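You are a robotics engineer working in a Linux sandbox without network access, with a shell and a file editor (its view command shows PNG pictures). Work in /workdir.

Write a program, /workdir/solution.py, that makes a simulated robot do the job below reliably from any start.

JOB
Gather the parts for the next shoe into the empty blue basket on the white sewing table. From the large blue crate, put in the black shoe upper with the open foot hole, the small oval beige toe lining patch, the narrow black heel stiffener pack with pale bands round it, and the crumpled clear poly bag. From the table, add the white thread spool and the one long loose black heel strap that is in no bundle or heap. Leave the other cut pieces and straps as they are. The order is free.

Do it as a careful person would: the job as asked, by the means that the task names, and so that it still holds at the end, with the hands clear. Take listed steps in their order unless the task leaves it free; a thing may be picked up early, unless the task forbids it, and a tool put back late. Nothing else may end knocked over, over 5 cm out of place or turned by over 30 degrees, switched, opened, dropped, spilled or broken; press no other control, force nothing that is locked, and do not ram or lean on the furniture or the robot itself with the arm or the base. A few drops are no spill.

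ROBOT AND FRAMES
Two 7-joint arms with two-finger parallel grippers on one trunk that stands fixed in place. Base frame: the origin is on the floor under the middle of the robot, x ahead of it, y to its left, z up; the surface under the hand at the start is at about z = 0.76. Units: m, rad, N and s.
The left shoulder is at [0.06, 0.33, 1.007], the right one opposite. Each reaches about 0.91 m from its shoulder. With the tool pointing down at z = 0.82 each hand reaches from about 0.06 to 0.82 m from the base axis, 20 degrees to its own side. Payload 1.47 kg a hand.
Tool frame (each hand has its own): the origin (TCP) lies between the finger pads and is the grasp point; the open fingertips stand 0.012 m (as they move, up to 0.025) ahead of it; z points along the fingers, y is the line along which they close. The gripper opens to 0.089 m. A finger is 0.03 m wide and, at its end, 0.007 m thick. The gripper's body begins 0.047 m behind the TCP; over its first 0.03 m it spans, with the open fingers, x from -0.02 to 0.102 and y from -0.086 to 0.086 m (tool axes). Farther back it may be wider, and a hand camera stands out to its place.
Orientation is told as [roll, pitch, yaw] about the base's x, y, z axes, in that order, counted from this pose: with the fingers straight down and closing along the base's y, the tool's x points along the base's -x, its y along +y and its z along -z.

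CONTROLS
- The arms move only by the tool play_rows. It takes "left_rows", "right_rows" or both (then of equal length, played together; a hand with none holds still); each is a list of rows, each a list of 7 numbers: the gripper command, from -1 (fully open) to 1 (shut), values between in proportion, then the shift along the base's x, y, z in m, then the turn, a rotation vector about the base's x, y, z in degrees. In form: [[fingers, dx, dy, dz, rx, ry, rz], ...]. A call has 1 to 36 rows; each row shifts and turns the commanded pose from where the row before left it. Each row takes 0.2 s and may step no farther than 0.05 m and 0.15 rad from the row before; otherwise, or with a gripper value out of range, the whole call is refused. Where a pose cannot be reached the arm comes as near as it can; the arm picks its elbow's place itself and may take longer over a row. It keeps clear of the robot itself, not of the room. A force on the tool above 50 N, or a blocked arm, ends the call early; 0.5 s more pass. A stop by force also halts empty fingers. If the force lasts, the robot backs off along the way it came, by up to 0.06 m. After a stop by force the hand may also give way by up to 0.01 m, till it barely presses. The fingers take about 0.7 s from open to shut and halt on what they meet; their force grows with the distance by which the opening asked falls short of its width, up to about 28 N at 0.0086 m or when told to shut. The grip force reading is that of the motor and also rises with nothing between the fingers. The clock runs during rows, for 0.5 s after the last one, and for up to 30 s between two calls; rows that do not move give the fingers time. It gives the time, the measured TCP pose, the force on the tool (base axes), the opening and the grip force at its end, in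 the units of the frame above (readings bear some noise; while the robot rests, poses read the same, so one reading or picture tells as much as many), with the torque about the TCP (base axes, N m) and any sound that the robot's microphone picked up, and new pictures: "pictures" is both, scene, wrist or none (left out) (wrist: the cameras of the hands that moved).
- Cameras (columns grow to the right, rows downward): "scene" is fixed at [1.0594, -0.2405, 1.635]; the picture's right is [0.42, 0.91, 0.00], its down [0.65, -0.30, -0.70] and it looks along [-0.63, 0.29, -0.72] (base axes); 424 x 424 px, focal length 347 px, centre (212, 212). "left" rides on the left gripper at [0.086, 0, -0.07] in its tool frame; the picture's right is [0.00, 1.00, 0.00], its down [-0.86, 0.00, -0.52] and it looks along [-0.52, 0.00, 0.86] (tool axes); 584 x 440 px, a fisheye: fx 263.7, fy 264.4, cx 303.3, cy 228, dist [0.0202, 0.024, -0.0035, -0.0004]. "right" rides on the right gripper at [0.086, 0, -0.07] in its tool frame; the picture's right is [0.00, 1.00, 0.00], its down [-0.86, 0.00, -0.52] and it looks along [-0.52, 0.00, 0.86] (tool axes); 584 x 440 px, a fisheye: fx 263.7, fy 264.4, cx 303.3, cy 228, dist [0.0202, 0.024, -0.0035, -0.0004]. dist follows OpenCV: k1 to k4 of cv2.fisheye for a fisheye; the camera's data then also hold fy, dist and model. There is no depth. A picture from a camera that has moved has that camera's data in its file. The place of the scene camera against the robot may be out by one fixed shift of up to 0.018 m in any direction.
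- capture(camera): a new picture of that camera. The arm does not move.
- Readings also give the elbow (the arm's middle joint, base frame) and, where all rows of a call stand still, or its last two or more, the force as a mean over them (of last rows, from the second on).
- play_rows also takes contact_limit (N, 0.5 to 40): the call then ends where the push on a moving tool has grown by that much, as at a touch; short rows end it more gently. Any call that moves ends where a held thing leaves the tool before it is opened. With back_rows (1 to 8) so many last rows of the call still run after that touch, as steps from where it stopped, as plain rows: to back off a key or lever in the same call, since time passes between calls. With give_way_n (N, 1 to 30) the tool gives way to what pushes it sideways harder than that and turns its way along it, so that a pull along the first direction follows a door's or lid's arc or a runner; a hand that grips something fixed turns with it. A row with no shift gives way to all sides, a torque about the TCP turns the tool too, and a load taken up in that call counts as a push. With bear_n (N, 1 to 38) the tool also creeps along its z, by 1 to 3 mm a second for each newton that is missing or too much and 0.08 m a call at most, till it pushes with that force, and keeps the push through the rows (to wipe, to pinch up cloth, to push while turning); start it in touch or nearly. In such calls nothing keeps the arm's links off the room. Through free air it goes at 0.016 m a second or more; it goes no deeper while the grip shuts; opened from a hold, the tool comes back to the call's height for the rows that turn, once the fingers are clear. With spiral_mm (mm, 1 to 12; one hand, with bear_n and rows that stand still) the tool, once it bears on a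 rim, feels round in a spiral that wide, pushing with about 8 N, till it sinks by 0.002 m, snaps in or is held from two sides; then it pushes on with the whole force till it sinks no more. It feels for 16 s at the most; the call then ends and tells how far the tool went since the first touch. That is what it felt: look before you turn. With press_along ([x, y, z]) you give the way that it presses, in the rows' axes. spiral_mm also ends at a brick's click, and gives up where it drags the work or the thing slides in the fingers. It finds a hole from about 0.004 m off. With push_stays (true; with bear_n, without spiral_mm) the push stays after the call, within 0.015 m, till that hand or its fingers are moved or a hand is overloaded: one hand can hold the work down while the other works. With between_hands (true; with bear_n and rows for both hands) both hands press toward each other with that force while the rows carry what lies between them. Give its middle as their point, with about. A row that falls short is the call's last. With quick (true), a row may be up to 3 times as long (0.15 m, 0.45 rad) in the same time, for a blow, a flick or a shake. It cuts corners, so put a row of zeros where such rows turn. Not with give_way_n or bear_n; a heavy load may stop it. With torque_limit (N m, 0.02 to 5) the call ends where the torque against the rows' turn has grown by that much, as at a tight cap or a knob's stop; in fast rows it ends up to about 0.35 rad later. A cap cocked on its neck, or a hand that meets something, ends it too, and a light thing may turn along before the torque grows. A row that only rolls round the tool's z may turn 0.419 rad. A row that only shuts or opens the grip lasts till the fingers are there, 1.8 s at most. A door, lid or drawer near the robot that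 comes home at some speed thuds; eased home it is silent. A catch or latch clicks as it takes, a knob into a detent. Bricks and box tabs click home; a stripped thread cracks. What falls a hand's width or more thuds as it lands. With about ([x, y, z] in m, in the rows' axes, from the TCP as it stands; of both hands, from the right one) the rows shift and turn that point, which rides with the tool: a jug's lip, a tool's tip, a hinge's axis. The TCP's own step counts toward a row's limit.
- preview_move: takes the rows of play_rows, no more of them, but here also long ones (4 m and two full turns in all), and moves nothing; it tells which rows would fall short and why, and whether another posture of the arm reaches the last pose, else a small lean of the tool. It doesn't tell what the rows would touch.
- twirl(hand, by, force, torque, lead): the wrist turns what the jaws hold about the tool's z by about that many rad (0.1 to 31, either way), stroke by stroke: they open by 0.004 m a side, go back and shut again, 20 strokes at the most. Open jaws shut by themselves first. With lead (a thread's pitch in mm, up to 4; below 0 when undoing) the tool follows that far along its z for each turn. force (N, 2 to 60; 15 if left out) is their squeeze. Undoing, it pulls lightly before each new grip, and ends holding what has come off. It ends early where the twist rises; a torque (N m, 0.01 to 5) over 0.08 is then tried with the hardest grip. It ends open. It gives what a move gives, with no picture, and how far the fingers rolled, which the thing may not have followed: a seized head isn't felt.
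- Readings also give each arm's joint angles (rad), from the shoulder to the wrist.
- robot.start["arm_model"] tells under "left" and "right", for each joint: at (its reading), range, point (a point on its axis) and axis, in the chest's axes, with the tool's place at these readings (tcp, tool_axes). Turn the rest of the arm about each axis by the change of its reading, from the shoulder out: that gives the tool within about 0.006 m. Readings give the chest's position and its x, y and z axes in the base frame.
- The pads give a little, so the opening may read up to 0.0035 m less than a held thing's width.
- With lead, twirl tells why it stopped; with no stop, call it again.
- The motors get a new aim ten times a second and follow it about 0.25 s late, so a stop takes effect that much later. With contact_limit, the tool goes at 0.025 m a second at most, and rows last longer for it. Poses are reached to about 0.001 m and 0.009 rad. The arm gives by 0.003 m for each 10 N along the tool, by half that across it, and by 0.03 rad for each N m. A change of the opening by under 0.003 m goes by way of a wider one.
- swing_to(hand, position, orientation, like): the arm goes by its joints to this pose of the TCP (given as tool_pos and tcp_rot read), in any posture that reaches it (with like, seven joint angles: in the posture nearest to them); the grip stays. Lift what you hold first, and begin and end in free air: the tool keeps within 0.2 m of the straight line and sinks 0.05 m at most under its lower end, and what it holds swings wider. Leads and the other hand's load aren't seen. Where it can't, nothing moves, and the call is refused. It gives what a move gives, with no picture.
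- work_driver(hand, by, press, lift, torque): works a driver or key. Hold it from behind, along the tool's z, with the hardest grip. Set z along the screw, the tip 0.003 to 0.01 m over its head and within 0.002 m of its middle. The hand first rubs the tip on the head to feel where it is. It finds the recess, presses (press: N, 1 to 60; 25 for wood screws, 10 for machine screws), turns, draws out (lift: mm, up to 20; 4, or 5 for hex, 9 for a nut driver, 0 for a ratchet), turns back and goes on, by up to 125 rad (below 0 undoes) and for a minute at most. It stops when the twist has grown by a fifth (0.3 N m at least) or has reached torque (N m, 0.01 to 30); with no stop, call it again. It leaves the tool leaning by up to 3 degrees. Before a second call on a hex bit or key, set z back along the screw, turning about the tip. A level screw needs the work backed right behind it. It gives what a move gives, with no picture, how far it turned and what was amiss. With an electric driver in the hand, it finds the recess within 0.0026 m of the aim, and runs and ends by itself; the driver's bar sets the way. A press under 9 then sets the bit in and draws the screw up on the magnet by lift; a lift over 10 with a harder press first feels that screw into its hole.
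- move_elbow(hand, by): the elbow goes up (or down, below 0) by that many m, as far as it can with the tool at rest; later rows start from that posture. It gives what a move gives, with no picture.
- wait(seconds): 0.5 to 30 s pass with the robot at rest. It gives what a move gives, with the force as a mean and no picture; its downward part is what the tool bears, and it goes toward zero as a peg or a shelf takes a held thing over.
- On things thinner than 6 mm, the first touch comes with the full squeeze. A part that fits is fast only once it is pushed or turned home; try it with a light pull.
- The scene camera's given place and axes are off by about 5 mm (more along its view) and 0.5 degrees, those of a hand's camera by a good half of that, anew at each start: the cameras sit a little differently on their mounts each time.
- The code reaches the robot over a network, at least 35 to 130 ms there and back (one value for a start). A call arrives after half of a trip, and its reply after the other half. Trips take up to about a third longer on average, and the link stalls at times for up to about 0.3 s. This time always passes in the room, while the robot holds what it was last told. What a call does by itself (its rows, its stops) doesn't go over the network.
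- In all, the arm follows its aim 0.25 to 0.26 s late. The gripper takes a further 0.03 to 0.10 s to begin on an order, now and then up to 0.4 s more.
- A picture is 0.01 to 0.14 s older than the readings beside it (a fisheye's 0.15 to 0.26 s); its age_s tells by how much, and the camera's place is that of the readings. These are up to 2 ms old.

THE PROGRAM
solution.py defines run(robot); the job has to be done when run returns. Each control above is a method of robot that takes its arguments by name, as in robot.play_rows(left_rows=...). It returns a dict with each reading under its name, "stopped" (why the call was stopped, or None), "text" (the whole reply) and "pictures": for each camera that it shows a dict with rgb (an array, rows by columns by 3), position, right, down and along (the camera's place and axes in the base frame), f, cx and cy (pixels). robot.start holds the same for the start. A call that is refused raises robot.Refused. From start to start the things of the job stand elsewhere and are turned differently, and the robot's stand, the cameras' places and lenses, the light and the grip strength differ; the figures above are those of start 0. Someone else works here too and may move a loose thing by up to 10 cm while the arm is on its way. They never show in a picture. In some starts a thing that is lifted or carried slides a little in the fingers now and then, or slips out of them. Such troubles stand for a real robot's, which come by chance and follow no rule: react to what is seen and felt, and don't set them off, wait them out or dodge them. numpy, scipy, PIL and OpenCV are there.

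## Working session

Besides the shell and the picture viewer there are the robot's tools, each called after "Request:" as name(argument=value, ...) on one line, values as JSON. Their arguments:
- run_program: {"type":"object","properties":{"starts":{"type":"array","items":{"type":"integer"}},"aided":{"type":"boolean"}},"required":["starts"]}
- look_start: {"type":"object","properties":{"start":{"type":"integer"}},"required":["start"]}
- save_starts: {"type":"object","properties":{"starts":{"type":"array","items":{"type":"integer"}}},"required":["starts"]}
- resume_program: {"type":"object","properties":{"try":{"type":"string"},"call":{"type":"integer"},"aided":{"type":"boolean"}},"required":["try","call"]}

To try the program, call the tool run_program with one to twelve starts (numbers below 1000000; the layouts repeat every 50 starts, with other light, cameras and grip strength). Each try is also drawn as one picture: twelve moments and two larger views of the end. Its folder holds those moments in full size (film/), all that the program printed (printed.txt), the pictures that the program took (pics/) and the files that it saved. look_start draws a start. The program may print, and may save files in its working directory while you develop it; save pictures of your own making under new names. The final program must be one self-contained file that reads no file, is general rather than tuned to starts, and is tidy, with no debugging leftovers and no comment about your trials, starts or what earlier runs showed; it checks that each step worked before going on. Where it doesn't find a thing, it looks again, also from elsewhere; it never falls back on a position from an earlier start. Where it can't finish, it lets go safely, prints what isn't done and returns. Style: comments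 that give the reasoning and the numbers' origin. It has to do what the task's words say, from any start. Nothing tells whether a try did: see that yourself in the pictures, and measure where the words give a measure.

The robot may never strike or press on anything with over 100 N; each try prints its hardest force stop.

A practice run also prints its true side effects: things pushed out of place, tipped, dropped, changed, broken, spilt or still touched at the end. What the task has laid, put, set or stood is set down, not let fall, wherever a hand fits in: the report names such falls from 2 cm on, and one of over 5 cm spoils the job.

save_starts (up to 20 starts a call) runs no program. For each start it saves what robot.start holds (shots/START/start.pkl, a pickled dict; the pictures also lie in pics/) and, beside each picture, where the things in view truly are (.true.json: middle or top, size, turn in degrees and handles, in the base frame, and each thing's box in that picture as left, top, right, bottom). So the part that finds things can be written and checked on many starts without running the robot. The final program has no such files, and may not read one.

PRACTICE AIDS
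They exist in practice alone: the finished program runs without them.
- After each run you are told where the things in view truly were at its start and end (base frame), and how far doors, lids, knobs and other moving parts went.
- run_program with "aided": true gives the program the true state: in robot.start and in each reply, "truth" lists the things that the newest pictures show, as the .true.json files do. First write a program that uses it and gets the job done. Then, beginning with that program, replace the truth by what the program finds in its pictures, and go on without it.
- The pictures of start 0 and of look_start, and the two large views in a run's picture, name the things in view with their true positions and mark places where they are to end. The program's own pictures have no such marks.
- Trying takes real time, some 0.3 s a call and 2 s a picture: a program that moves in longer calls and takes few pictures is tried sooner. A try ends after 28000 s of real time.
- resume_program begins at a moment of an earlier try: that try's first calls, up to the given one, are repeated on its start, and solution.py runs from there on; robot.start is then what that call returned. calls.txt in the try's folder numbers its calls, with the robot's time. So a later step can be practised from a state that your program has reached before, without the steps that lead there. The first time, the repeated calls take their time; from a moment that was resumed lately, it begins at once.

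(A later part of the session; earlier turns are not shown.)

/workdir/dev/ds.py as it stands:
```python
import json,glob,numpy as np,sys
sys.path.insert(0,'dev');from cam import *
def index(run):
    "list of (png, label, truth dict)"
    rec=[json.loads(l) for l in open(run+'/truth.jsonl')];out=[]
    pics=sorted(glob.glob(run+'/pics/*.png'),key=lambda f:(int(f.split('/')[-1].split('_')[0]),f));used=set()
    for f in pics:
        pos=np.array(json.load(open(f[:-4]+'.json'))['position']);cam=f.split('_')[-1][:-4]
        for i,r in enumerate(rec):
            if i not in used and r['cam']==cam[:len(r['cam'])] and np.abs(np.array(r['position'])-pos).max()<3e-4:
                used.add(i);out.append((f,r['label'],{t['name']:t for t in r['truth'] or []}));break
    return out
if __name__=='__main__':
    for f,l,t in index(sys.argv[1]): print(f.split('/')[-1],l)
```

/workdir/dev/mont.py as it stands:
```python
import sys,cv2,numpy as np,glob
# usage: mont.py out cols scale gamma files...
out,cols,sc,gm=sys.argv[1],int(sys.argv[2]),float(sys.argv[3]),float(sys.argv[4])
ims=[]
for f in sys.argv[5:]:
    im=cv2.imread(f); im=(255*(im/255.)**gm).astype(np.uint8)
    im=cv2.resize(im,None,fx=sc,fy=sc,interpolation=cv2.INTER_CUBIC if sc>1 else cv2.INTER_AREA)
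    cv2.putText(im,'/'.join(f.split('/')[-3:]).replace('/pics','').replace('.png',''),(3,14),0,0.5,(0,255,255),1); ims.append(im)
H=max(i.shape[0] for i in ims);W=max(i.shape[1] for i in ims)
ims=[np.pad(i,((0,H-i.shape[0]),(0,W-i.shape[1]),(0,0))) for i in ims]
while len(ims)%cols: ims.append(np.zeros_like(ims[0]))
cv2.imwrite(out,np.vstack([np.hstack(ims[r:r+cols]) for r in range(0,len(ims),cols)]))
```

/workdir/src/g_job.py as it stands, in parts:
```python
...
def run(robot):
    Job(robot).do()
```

Request:
run_program(starts=[3,8,10,18,21,59,63,77], aided=true)

```text
start 3: the program ran to its end; ended at 320 s after 162 calls; force stops 3, the hardest at 74 N; side effects: basket done was pushed out of place; picture: runs/011_start3/film.png
truly, at the start (base frame, m): shoe upper middle [0.586, 0.404, 0.674]; blue basket middle [0.464, -0.059, 0.813], turned -3.0 degrees; toe lining patch middle [0.698, 0.194, 0.719]; black heel stiffener pack middle [0.729, 0.197, 0.689], turned -90.0 degrees; empty poly bag middle [0.83, 0.28, 0.676]; white thread spool middle [0.766, -0.023, 0.786], turned -13.0 degrees; long loose heel strap middle [0.666, -0.054, 0.762]
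truly, at the end (base frame, m): shoe upper middle [0.307, -0.132, 0.793]; blue basket middle [0.298, -0.084, 0.813], turned 0.0 degrees; black heel stiffener pack middle [0.263, -0.048, 0.794], turned -91.0 degrees; empty poly bag middle [0.251, -0.118, 0.841]; white thread spool middle [0.189, -0.155, 0.79], turned -152.0 degrees; long loose heel strap middle [0.484, -0.109, 0.767]; pre-tension knob middle [0.704, -0.477, 1.115], turned to 0.0 degrees (shut -60.0, open 60.0); thread tension knob middle [0.701, -0.478, 1.062], turned to 0.0 degrees (shut -60.0, open 60.0); presser lifter middle [0.683, -0.508, 1.034], turned to -0.0 degrees (shut 0.0, open 60.0)
truly, parts that move: pre-tension knob turns from -60 (shut) to 60 (open) degrees: 0 at the start, 0 to 0 on the way, 0 at the end; thread tension knob turns from -60 (shut) to 60 (open) degrees: 0 at the start, 0 to 0 on the way, 0 at the end; presser lifter turns from 0 (shut) to 60 (open) degrees: -0 at the start, -0 to -0 on the way, -0 at the end
long loose heel strap: stopped in row 15 (right hand): the held thing left the tool; the commanded pose is now the measured one
long loose heel strap: stopped in row 7 (right hand): the force on the tool passed its limit at 69 N (the readings are from after the stop); the commanded pose is now the measured one
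long loose heel strap: stopped in row 3 (right hand): the force on the tool passed its limit at 74 N (the readings are from after the stop); the commanded pose is now the measured one
long loose heel strap: stopped in row 6 (right hand): the held thing left the tool; the commanded pose is now the measured one
toe lining patch: no arm can take it from there to the basket
toe lining patch: no arm can take it from there to the basket
toe lining patch: no arm can take it from there to the basket
toe lining patch: no arm can take it from there to the basket
Not in the basket: long loose heel strap, toe lining patch
wall 878

start 8: the program ran to its end; ended at 226 s after 111 calls; force stops 0; side effects: none; picture: runs/011_start8/film.png
truly, at the start (base frame, m): shoe upper middle [0.536, 0.554, 0.674]; blue basket middle [0.363, 0.086, 0.813], turned -12.0 degrees; toe lining patch middle [0.648, 0.344, 0.719]; black heel stiffener pack middle [0.679, 0.347, 0.689], turned -90.0 degrees; empty poly bag middle [0.78, 0.43, 0.676]; white thread spool middle [0.693, 0.126, 0.786], turned -2.0 degrees; long loose heel strap middle [0.616, 0.096, 0.761]; pre-tension knob middle [0.654, -0.327, 1.115], turned to 0.0 degrees (shut -60.0, open 60.0); thread tension knob middle [0.651, -0.328, 1.062], turned to 0.0 degrees (shut -60.0, open 60.0)
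truly, at the end (base frame, m): shoe upper middle [0.369, 0.042, 0.776]; blue basket middle [0.364, 0.086, 0.813], turned -12.0 degrees; black heel stiffener pack middle [0.338, 0.128, 0.795], turned -102.0 degrees; empty poly bag middle [0.306, 0.061, 0.811]; white thread spool middle [0.468, 0.097, 0.79], turned -148.0 degrees; long loose heel strap middle [0.34, 0.044, 0.766]; pre-tension knob middle [0.654, -0.327, 1.115], turned to 0.0 degrees (shut -60.0, open 60.0); presser lifter middle [0.633, -0.358, 1.034], turned to -0.0 degrees (shut 0.0, open 60.0); thread tension knob middle [0.651, -0.328, 1.062], turned to 0.0 degrees (shut -60.0, open 60.0); strap snippet middle [0.616, -0.024, 0.761]; stitch length dial middle [0.66, -0.47, 1.112], turned to 0.0 degrees (shut -60.0, open 60.0); strap snippet middle [0.656, 0.036, 0.761]; strap snippet middle [0.646, -0.028, 0.761]; eye guard middle [0.673, -0.262, 0.988], turned to 0.0 degrees (shut 0.0, open 80.0); pink-lined heel strap middle [0.732, 0.049, 0.773]; pink-lined heel strap middle [0.732, 0.031, 0.778]
truly, parts that move: pre-tension knob turns from -60 (shut) to 60 (open) degrees: 0 at the start, 0 to 0 on the way, 0 at the end; thread tension knob turns from -60 (shut) to 60 (open) degrees: 0 at the start, 0 to 0 on the way, 0 at the end; presser lifter turns from 0 (shut) to 60 (open) degrees: -0 at the start, -0 to -0 on the way, -0 at the end; stitch length dial turns from -60 (shut) to 60 (open) degrees: 0 at the start, 0 to 0 on the way, 0 at the end; green sew key slides from 0 (shut) to 2 (open) mm: -0 at the start, -0 to -0 on the way, -0 at the end; eye guard turns from 0 (shut) to 80 (open) degrees: 0 at the start, 0 to 0 on the way, 0 at the end
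toe lining patch: no arm can take it from there to the basket
toe lining patch: no arm can take it from there to the basket
toe lining patch: no arm can take it from there to the basket
toe lining patch: no arm can take it from there to the basket
Not in the basket: toe lining patch
wall 604

start 10: the program ran to its end; ended at 219 s after 111 calls; force stops 0; side effects: none; picture: runs/011_start10/film.png
truly, at the start (base frame, m): shoe upper middle [0.536, 0.504, 0.674]; blue basket middle [0.457, -0.132, 0.813], turned 91.0 degrees; toe lining patch middle [0.648, 0.294, 0.719]; black heel stiffener pack middle [0.679, 0.297, 0.689], turned -90.0 degrees; empty poly bag middle [0.78, 0.38, 0.676]; white thread spool middle [0.702, 0.1, 0.786], turned -138.0 degrees; long loose heel strap middle [0.616, 0.046, 0.761]; eye guard middle [0.674, -0.312, 0.988], turned to 0.0 degrees (shut 0.0, open 80.0)
truly, at the end (base frame, m): shoe upper middle [0.501, -0.109, 0.776]; blue basket middle [0.458, -0.132, 0.813], turned 91.0 degrees; black heel stiffener pack middle [0.422, -0.097, 0.795], turned -180.0 degrees; empty poly bag middle [0.503, -0.106, 0.807]; white thread spool middle [0.425, -0.232, 0.79], turned -58.0 degrees; long loose heel strap middle [0.502, -0.125, 0.768]; eye guard middle [0.674, -0.312, 0.988], turned to 0.0 degrees (shut 0.0, open 80.0); needle bar middle [0.722, -0.312, 1.016], slid to 0.0 (shut 0.0, open 0.032); presser roller middle [0.722, -0.306, 0.944], turned to 0.0 degrees (shut 0.0, open 360.0); feed wheel middle [0.722, -0.306, 0.918], turned to 0.0 degrees (shut 0.0, open 360.0); presser bar middle [0.738, -0.304, 0.994], slid to -0.0 (shut 0.0, open 0.013); thread tension knob middle [0.651,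 -0.378, 1.062], turned to 0.0 degrees (shut -60.0, open 60.0); banded heel strap middle [0.72, -0.093, 0.773]; pink-lined heel strap middle [0.724, -0.089, 0.767]; pink-lined heel strap middle [0.733, -0.096, 0.776]; pink-lined heel strap middle [0.734, -0.102, 0.773]
truly, parts that move: eye guard turns from 0 (shut) to 80 (open) degrees: 0 at the start, 0 to 0 on the way, 0 at the end; pre-tension knob turns from -60 (shut) to 60 (open) degrees: 0 at the start, 0 to 0 on the way, 0 at the end; stitch length dial turns from -60 (shut) to 60 (open) degrees: 0 at the start, 0 to 0 on the way, 0 at the end; presser lifter turns from 0 (shut) to 60 (open) degrees: -0 at the start, -0 to -0 on the way, -0 at the end; thread tension knob turns from -60 (shut) to 60 (open) degrees: 0 at the start, 0 to 0 on the way, 0 at the end; green sew key slides from 0 (shut) to 2 (open) mm: -0 at the start, -0 to -0 on the way, -0 at the end; counter reset key slides from 0 (shut) to 2 (open) mm: -0 at the start, -0 to -0 on the way, -0 at the end; speed dial turns from -60 (shut) to 60 (open) degrees: -60 at the start, -60 to -60 on the way, -60 at the end
toe lining patch: no arm can take it from there to the basket
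toe lining patch: no arm can take it from there to the basket
toe lining patch: no arm can take it from there to the basket
toe lining patch: no arm can take it from there to the basket
Not in the basket: toe lining patch
wall 625

start 18: the program ran to its end; ended at 277 s after 126 calls; force stops 1, the hardest at 50 N; side effects: none; picture: runs/011_start18/film.png
truly, at the start (base frame, m): shoe upper middle [0.536, 0.403, 0.674]; blue basket middle [0.363, -0.358, 0.813], turned 74.0 degrees; toe lining patch middle [0.648, 0.194, 0.719]; black heel stiffener pack middle [0.679, 0.197, 0.689], turned -90.0 degrees; empty poly bag middle [0.78, 0.28, 0.676]; white thread spool middle [0.58, 0.032, 0.786], turned -57.0 degrees; long loose heel strap middle [0.616, -0.054, 0.761]
truly, at the end (base frame, m): shoe upper middle [0.411, -0.343, 0.776]; blue basket middle [0.363, -0.359, 0.813], turned 74.0 degrees; black heel stiffener pack middle [0.337, -0.316, 0.796], turned 164.0 degrees; empty poly bag middle [0.409, -0.333, 0.809]; white thread spool middle [0.303, -0.446, 0.79], turned -77.0 degrees; long loose heel strap middle [0.417, -0.24, 0.768]; eye guard middle [0.673, -0.413, 0.988], turned to 0.0 degrees (shut 0.0, open 80.0); presser lifter middle [0.633, -0.508, 1.034], turned to -0.0 degrees (shut 0.0, open 60.0); thread tension knob middle [0.651, -0.478, 1.062], turned to 0.0 degrees (shut -60.0, open 60.0); pre-tension knob middle [0.654, -0.477, 1.115], turned to 0.0 degrees (shut -60.0, open 60.0); needle bar middle [0.722, -0.412, 1.016], slid to 0.0 (shut 0.0, open 0.032); presser roller middle [0.722, -0.406, 0.944], turned to 0.0 degrees (shut 0.0, open 360.0); presser bar middle [0.738, -0.404, 0.994], slid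 to -0.0 (shut 0.0, open 0.013); bobbin slide plate middle [0.722, -0.45, 0.928], slid to 0.0 (shut 0.0, open 0.031); stitch length dial middle [0.66, -0.62, 1.112], turned to 0.0 degrees (shut -60.0, open 60.0); green sew key middle [0.639, -0.701, 1.032], slid to -0.0 (shut 0.0, open 0.002)
truly, parts that move: stitch length dial turns from -60 (shut) to 60 (open) degrees: 0 at the start, 0 to 0 on the way, 0 at the end; green sew key slides from 0 (shut) to 2 (open) mm: -0 at the start, -0 to -0 on the way, -0 at the end; counter reset key slides from 0 (shut) to 2 (open) mm: -0 at the start, -0 to -0 on the way, -0 at the end; yellow lamp key slides from 0 (shut) to 2 (open) mm: -0 at the start, -0 to -0 on the way, -0 at the end; speed dial turns from -60 (shut) to 60 (open) degrees: -60 at the start, -60 to -60 on the way, -60 at the end; presser lifter turns from 0 (shut) to 60 (open) degrees: -0 at the start, -0 to -0 on the way, -0 at the end; pre-tension knob turns from -60 (shut) to 60 (open) degrees: 0 at the start, 0 to 0 on the way, 0 at the end; power switch slides from 0 (shut) to 16 (open) mm: 16 at the start, 16 to 16 on the way, 16 at the end
white thread spool: stopped (right hand): the force on the tool passed its limit at 50 N (the readings are from after the stop); the commanded pose is now the measured one
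long loose heel strap: stopped in row 18 (right hand): the held thing left the tool; the commanded pose is now the measured one
toe lining patch: no arm can take it from there to the basket
toe lining patch: no arm can take it from there to the basket
toe lining patch: no arm can take it from there to the basket
toe lining patch: no arm can take it from there to the basket
empty poly bag: stopped in row 1 (left hand): the held thing left the tool; the commanded pose is now the measured one
Not in the basket: toe lining patch
wall 694

start 21: the program ran to its end; ended at 243 s after 113 calls; force stops 0; side effects: none; picture: runs/011_start21/film.png
truly, at the start (base frame, m): shoe upper middle [0.586, 0.503, 0.674]; blue basket middle [0.436, -0.234, 0.813], turned -73.0 degrees; toe lining patch middle [0.698, 0.294, 0.719]; black heel stiffener pack middle [0.729, 0.297, 0.689], turned -90.0 degrees; empty poly bag middle [0.83, 0.38, 0.676]; white thread spool middle [0.776, 0.139, 0.786], turned 136.0 degrees; long loose heel strap middle [0.666, 0.046, 0.761]; eye guard middle [0.723, -0.313, 0.988], turned to 0.0 degrees (shut 0.0, open 80.0); pre-tension knob middle [0.704, -0.377, 1.115], turned to 0.0 degrees (shut -60.0, open 60.0); thread tension knob middle [0.701, -0.378, 1.062], turned to 0.0 degrees (shut -60.0, open 60.0); needle bar middle [0.772, -0.312, 1.016], slid to 0.0 (shut 0.0, open 0.032); presser lifter middle [0.683, -0.408, 1.034], turned to -0.0 degrees (shut 0.0, open 60.0); presser bar middle [0.788, -0.304, 0.994], slid to -0.0 (shut 0.0, open 0.013); presser roller middle [0.772, -0.306, 0.944], turned to 0.0 degrees (shut 0.0, open 360.0)
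truly, at the end (base frame, m): shoe upper middle [0.457, -0.203, 0.779]; blue basket middle [0.427, -0.232, 0.813], turned -73.0 degrees; black heel stiffener pack middle [0.359, -0.21, 0.794], turned -168.0 degrees; empty poly bag middle [0.449, -0.202, 0.81]; white thread spool middle [0.423, -0.338, 0.79], turned 96.0 degrees; long loose heel strap middle [0.472, -0.21, 0.769]; eye guard middle [0.723, -0.313, 0.988], turned to 0.0 degrees (shut 0.0, open 80.0); presser lifter middle [0.683, -0.408, 1.034], turned to -0.0 degrees (shut 0.0, open 60.0); thread tension knob middle [0.701, -0.378, 1.062], turned to 0.0 degrees (shut -60.0, open 60.0); pre-tension knob middle [0.704, -0.377, 1.115], turned to 0.0 degrees (shut -60.0, open 60.0); needle bar middle [0.772, -0.312, 1.016], slid to 0.0 (shut 0.0, open 0.032); presser roller middle [0.772, -0.306, 0.944], turned to 0.0 degrees (shut 0.0, open 360.0); feed wheel middle [0.772, -0.306, 0.918], turned to 0.0 degrees (shut 0.0, open 360.0); presser bar middle [0.788, -0.304, 0.994], slid to -0.0 (shut 0.0, open 0.013); bobbin slide plate middle [0.772, -0.35, 0.928], slid to 0.0 (shut 0.0, open 0.031); stitch length dial middle [0.71, -0.52, 1.112], turned to 0.0 degrees (shut -60.0, open 60.0)
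truly, parts that move: eye guard turns from 0 (shut) to 80 (open) degrees: 0 at the start, 0 to 0 on the way, 0 at the end; pre-tension knob turns from -60 (shut) to 60 (open) degrees: 0 at the start, 0 to 0 on the way, 0 at the end; thread tension knob turns from -60 (shut) to 60 (open) degrees: 0 at the start, 0 to 0 on the way, 0 at the end; needle bar slides from 0 (shut) to 32 (open) mm: 0 at the start, 0 to 0 on the way, 0 at the end; presser lifter turns from 0 (shut) to 60 (open) degrees: -0 at the start, -0 to -0 on the way, -0 at the end; presser bar slides from 0 (shut) to 13 (open) mm: -0 at the start, -0 to -0 on the way, -0 at the end; presser roller turns from 0 (shut) to 360 (open) degrees: 0 at the start, 0 to 0 on the way, 0 at the end; stitch length dial turns from -60 (shut) to 60 (open) degrees: 0 at the start, 0 to 0 on the way, 0 at the end
toe lining patch: no arm can take it from there to the basket
toe lining patch: no arm can take it from there to the basket
toe lining patch: no arm can take it from there to the basket
toe lining patch: no arm can take it from there to the basket
Not in the basket: toe lining patch
wall 702

start 59: the program ran to its end; ended at 260 s after 120 calls; force stops 1, the hardest at 50 N; side effects: none; picture: runs/011_start59/film.png
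truly, at the start (base frame, m): shoe upper middle [0.536, 0.403, 0.674]; blue basket middle [0.404, -0.321, 0.813], turned 177.0 degrees; toe lining patch middle [0.648, 0.194, 0.719]; black heel stiffener pack middle [0.679, 0.197, 0.689], turned -90.0 degrees; empty poly bag middle [0.78, 0.28, 0.676]; white thread spool middle [0.576, -0.098, 0.786], turned 176.0 degrees; long loose heel strap middle [0.616, -0.054, 0.761]
truly, at the end (base frame, m): shoe upper middle [0.416, -0.364, 0.776]; blue basket middle [0.405, -0.321, 0.813], turned 177.0 degrees; black heel stiffener pack middle [0.372, -0.284, 0.795], turned -93.0 degrees; empty poly bag middle [0.347, -0.36, 0.808]; white thread spool middle [0.494, -0.284, 0.79], turned 175.0 degrees; long loose heel strap middle [0.394, -0.351, 0.765]; eye guard middle [0.673, -0.413, 0.988], turned to 0.0 degrees (shut 0.0, open 80.0); thread tension knob middle [0.651, -0.478, 1.062], turned to 0.0 degrees (shut -60.0, open 60.0); presser lifter middle [0.633, -0.508, 1.034], turned to -0.0 degrees (shut 0.0, open 60.0); pre-tension knob middle [0.654, -0.477, 1.115], turned to 0.0 degrees (shut -60.0, open 60.0); needle bar middle [0.722, -0.412, 1.016], slid to 0.0 (shut 0.0, open 0.032); presser roller middle [0.722, -0.406, 0.944], turned to 0.0 degrees (shut 0.0, open 360.0); presser bar middle [0.738, -0.404, 0.994], slid to -0.0 (shut 0.0, open 0.013); bobbin slide plate middle [0.722, -0.45, 0.928], slid to 0.0 (shut 0.0, open 0.031); stitch length dial middle [0.66, -0.62, 1.112], turned to 0.0 degrees (shut -60.0, open 60.0); green sew key middle [0.639, -0.701, 1.032], slid to -0.0 (shut 0.0, open 0.002)
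truly, parts that move: stitch length dial turns from -60 (shut) to 60 (open) degrees: 0 at the start, 0 to 0 on the way, 0 at the end; green sew key slides from 0 (shut) to 2 (open) mm: -0 at the start, -0 to -0 on the way, -0 at the end; counter reset key slides from 0 (shut) to 2 (open) mm: -0 at the start, -0 to -0 on the way, -0 at the end; pre-tension knob turns from -60 (shut) to 60 (open) degrees: 0 at the start, 0 to 0 on the way, 0 at the end; presser lifter turns from 0 (shut) to 60 (open) degrees: -0 at the start, -0 to -0 on the way, -0 at the end; yellow lamp key slides from 0 (shut) to 2 (open) mm: -0 at the start, -0 to -0 on the way, -0 at the end; thread tension knob turns from -60 (shut) to 60 (open) degrees: 0 at the start, 0 to 0 on the way, 0 at the end; speed dial turns from -60 (shut) to 60 (open) degrees: -60 at the start, -60 to -60 on the way, -60 at the end
white thread spool: stopped (right hand): the force on the tool passed its limit at 50 N (the readings are from after the stop); the commanded pose is now the measured one
toe lining patch: no arm can take it from there to the basket
toe lining patch: no arm can take it from there to the basket
toe lining patch: no arm can take it from there to the basket
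toe lining patch: no arm can take it from there to the basket
Not in the basket: toe lining patch
wall 669

start 63: the program ran to its end; ended at 247 s after 116 calls; force stops 1, the hardest at 50 N; side effects: none; picture: runs/011_start63/film.png
truly, at the start (base frame, m): shoe upper middle [0.536, 0.503, 0.674]; blue basket middle [0.374, -0.238, 0.813], turned 177.0 degrees; toe lining patch middle [0.648, 0.294, 0.719]; black heel stiffener pack middle [0.679, 0.297, 0.689], turned -90.0 degrees; empty poly bag middle [0.78, 0.38, 0.676]; white thread spool middle [0.572, 0.042, 0.789], turned 138.0 degrees; long loose heel strap middle [0.616, 0.046, 0.761]; eye guard middle [0.673, -0.313, 0.988], turned to 0.0 degrees (shut 0.0, open 80.0); needle bar middle [0.722, -0.312, 1.016], slid to 0.0 (shut 0.0, open 0.032); pre-tension knob middle [0.654, -0.377, 1.115], turned to 0.0 degrees (shut -60.0, open 60.0); presser bar middle [0.738, -0.304, 0.994], slid to -0.0 (shut 0.0, open 0.013); thread tension knob middle [0.651, -0.378, 1.062], turned to 0.0 degrees (shut -60.0, open 60.0); presser roller middle [0.722, -0.306, 0.944], turned to 0.0 degrees (shut 0.0, open 360.0); presser lifter middle [0.633, -0.408, 1.034], turned to -0.0 degrees (shut 0.0, open 60.0); pink-lined heel strap middle [0.732, -0.019, 0.778]; banded heel strap middle [0.72, -0.093, 0.773]
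truly, at the end (base frame, m): shoe upper middle [0.384, -0.284, 0.782]; blue basket middle [0.374, -0.238, 0.813], turned 177.0 degrees; toe lining patch middle [0.336, -0.193, 0.824]; black heel stiffener pack middle [0.338, -0.198, 0.794], turned 89.0 degrees; empty poly bag middle [0.324, -0.269, 0.819]; white thread spool middle [0.477, -0.209, 0.79], turned 34.0 degrees; long loose heel strap middle [0.365, -0.287, 0.777]; eye guard middle [0.673, -0.313, 0.988], turned to 0.0 degrees (shut 0.0, open 80.0); presser lifter middle [0.633, -0.408, 1.034], turned to -0.0 degrees (shut 0.0, open 60.0); thread tension knob middle [0.651, -0.378, 1.062], turned to 0.0 degrees (shut -60.0, open 60.0); stitch length dial middle [0.66, -0.52, 1.112], turned to 0.0 degrees (shut -60.0, open 60.0); pre-tension knob middle [0.654, -0.377, 1.115], turned to 0.0 degrees (shut -60.0, open 60.0); strap snippet middle [0.624, -0.304, 0.761]; green sew key middle [0.639, -0.601, 1.032], slid to -0.0 (shut 0.0, open 0.002); strap snippet middle [0.631, -0.28, 0.761]; counter reset key middle [0.639, -0.633, 1.032], slid to -0.0 (shut 0.0, open 0.002)
truly, parts that move: eye guard turns from 0 (shut) to 80 (open) degrees: 0 at the start, 0 to 0 on the way, 0 at the end; needle bar slides from 0 (shut) to 32 (open) mm: 0 at the start, 0 to 0 on the way, 0 at the end; pre-tension knob turns from -60 (shut) to 60 (open) degrees: 0 at the start, 0 to 0 on the way, 0 at the end; presser bar slides from 0 (shut) to 13 (open) mm: -0 at the start, -0 to -0 on the way, -0 at the end; thread tension knob turns from -60 (shut) to 60 (open) degrees: 0 at the start, 0 to 0 on the way, 0 at the end; presser roller turns from 0 (shut) to 360 (open) degrees: 0 at the start, 0 to 0 on the way,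 0 at the end; presser lifter turns from 0 (shut) to 60 (open) degrees: -0 at the start, -0 to -0 on the way, -0 at the end; stitch length dial turns from -60 (shut) to 60 (open) degrees: 0 at the start, 0 to 0 on the way, 0 at the end
white thread spool: the fingers are empty
shoe upper: stopped in row 1 (left hand): the force on the tool passed its limit at 50 N (the readings are from after the stop); the commanded pose is now the measured one
black heel stiffener pack: stopped in row 27 (left hand): the held thing left the tool; the commanded pose is now the measured one
All six parts are in the basket.
wall 666

start 77: the program ran to its end; ended at 215 s after 111 calls; force stops 0; side effects: none; picture: runs/011_start77/film.png
truly, at the start (base frame, m): shoe upper middle [0.536, 0.404, 0.674]; blue basket middle [0.349, -0.159, 0.813], turned -92.0 degrees; toe lining patch middle [0.648, 0.194, 0.719]; black heel stiffener pack middle [0.679, 0.197, 0.689], turned -90.0 degrees; empty poly bag middle [0.78, 0.28, 0.676]; white thread spool middle [0.705, -0.006, 0.786], turned -105.0 degrees; long loose heel strap middle [0.616, -0.054, 0.761]
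truly, at the end (base frame, m): shoe upper middle [0.393, -0.136, 0.775]; blue basket middle [0.35, -0.16, 0.813], turned -92.0 degrees; black heel stiffener pack middle [0.316, -0.124, 0.795], turned 178.0 degrees; empty poly bag middle [0.382, -0.12, 0.824]; white thread spool middle [0.312, -0.26, 0.79], turned -145.0 degrees; long loose heel strap middle [0.392, -0.154, 0.765]; pre-tension knob middle [0.654, -0.477, 1.115], turned to 0.0 degrees (shut -60.0, open 60.0); presser lifter middle [0.633, -0.508, 1.034], turned to -0.0 degrees (shut 0.0, open 60.0); thread tension knob middle [0.651, -0.478, 1.062], turned to 0.0 degrees (shut -60.0, open 60.0); eye guard middle [0.674, -0.412, 0.988], turned to 0.0 degrees (shut 0.0, open 80.0); banded heel strap middle [0.72, -0.193, 0.773]; pink-lined heel strap middle [0.732, -0.119, 0.778]; pink-lined heel strap middle [0.724, -0.189, 0.767]; banded heel strap middle [0.72, -0.192, 0.762]; pink-lined heel strap middle [0.732, -0.101, 0.773]; pink-lined heel strap middle [0.729, -0.189, 0.77]
truly, parts that move: pre-tension knob turns from -60 (shut) to 60 (open) degrees: 0 at the start, 0 to 0 on the way, 0 at the end; presser lifter turns from 0 (shut) to 60 (open) degrees: -0 at the start, -0 to -0 on the way, -0 at the end; thread tension knob turns from -60 (shut) to 60 (open) degrees: 0 at the start, 0 to 0 on the way, 0 at the end; stitch length dial turns from -60 (shut) to 60 (open) degrees: 0 at the start, 0 to 0 on the way, 0 at the end; eye guard turns from 0 (shut) to 80 (open) degrees: 0 at the start, 0 to 0 on the way, 0 at the end; green sew key slides from 0 (shut) to 2 (open) mm: -0 at the start, -0 to -0 on the way, -0 at the end; presser roller turns from 0 (shut) to 360 (open) degrees: 0 at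 the start, 0 to 0 on the way, 0 at the end
toe lining patch: no arm can take it from there to the basket
toe lining patch: no arm can take it from there to the basket
toe lining patch: no arm can take it from there to the basket
toe lining patch: no arm can take it from there to the basket
Not in the basket: toe lining patch
wall 605
```

```bash
cd /workdir; grep -A14 "== black" runs/011_start8/log.txt | sed 's/q \[[^]]*\]//' | cut -c1-140; grep "== toe" runs/011_start*/log.txt | cut -c1-200 | uniq; python3 dev/ds.py runs/011_start8 | tail -n 14 | tr '\n' ';'; python3 - <<'E'
import sys,subprocess;sys.path.insert(0,'dev');from ds import *
fs=[]
for s in (8,10,77):
    I=index(f'runs/011_start{s}')
    fs+=[[f for f,l,t in I if l==k][0] for k in ('close black heel stiffener pack','close empty poly bag')]
subprocess.run(['python3','dev/mont.py','viz/a.png','2','0.9','0.7']+fs)
E
```

```text
== black heel stiffener pack Seen(centre=array([0.679, 0.347]), angle=0.0, length=0.19, width=0.066, base=0.659, top=0.719)
116.5 play l 15  [0.6783 0.3474 0.8297] [ -0.   0. 180.] F [-0.4, 0.1, 1.1] gap 0.0889 0.1  
117.3 play l 1 {'pictures': 'wrist'} [0.6778 0.3478 0.8293] [ -0.   0. 180.] F [-1.0, 0.3, 0.2] gap 0.0889 0.1  
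   close Seen(centre=array([0.679, 0.347]), angle=0.0, length=0.19, width=0.066, base=0.659, top=0.719)
119.0 play l 4  [0.6796 0.347  0.7484] [ -0.   0. 180.] F [-0.1, -0.4, 0.1] gap 0.0889 0.0  
119.8 play l 1  [0.6789 0.3531 0.7481] [ -0.   0. 180.] F [0.2, -0.4, -0.8] gap 0.0889 0.0  
121.5 play l 6 {'contact_limit': 3} [0.678  0.353  0.7324] [ -0.   0. 180.] F [0.8, 0.0, 1.9] gap 0.0889 0.0  stopped in row 5 (left hand): 
124.5 play l 12 {'bear_n': 3} [0.6785 0.3572 0.7271] [  0.   0. 180.] F [-1.5, -3.2, 2.8] gap 0.0889 0.7  
126.8 play l 8  [0.6785 0.369  0.7258] [ -0.   0. 180.] F [-0.1, -0.6, -0.3] gap 0.0889 0.0  
128.0 play l 3 {'contact_limit': 4} [0.6782 0.3688 0.7148] [ -0.   0. 180.] F [0.4, 0.0, -0.1] gap 0.0889 0.1  
129.8 play l 1  [0.6786 0.3686 0.7164] [  0.   0. 180.] F [-0.9, -0.3, 3.6] gap 0.0647 27.8  
131.6 play l 5  [0.6776 0.3684 0.7743] [ -0.   0. 180.] F [0.5, 0.5, -4.2] gap 0.0647 27.8  
136.7 play l 17  [0.337  0.1277 1.0109] [  0.   0. 168.] F [-0.1, -0.5, -4.0] gap 0.0647 27.8  
138.4 play l 1 {'pictures': 'wrist'} [0.3361 0.1285 1.0109] [  0.   0. 168.] F [-1.2, -0.1, -3.7] gap 0.0647 27.7  
   basket [0.364 0.085] -12.0
runs/011_start10/log.txt:== toe lining patch Seen(centre=array([0.64949567, 0.28100003]), angle=3.1328971663145753, length=0.113, width=0.067, base=0.659, top=0.373)
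runs/011_start18/log.txt:== toe lining patch Seen(centre=array([0.63250433, 0.18199997]), angle=3.1328971663145753, length=0.113, width=0.067, base=0.659, top=0.374)
runs/011_start21/log.txt:== toe lining patch Seen(centre=array([0.624 , 0.2815]), angle=3.141592653589793, length=0.113, width=0.067, base=0.659, top=0.374)
runs/011_start3/log.txt:== toe lining patch Seen(centre=array([0.7405, 0.1815]), angle=3.141592653589793, length=0.113, width=0.067, base=0.659, top=0.374)
runs/011_start59/log.txt:== toe lining patch Seen(centre=array([0.60850433, 0.18199998]), angle=3.1328971663145753, length=0.113, width=0.067, base=0.659, top=0.374)
runs/011_start77/log.txt:== toe lining patch Seen(centre=array([0.66952197, 0.18002022]), angle=3.099364106606897, length=0.113, width=0.067, base=0.659, top=0.419)
runs/011_start8/log.txt:== toe lining patch Seen(centre=array([0.57  , 0.3315]), angle=0.0, length=0.113, width=0.067, base=0.659, top=0.374)
094_left.png check black heel stiffener pack;096_left.png check toe lining patch;099_left.png search toe lining patch;102_left.png check toe lining patch;105_left.png search toe lining patch;108_left.png check toe lining patch;111_left.png search toe lining patch;114_left.png check toe lining patch;117_left.png search toe lining patch;120_left.png check toe lining patch;123_left.png close empty poly bag;130_right.png watch;131_left.png watch;139_left.png check empty poly bag;
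```

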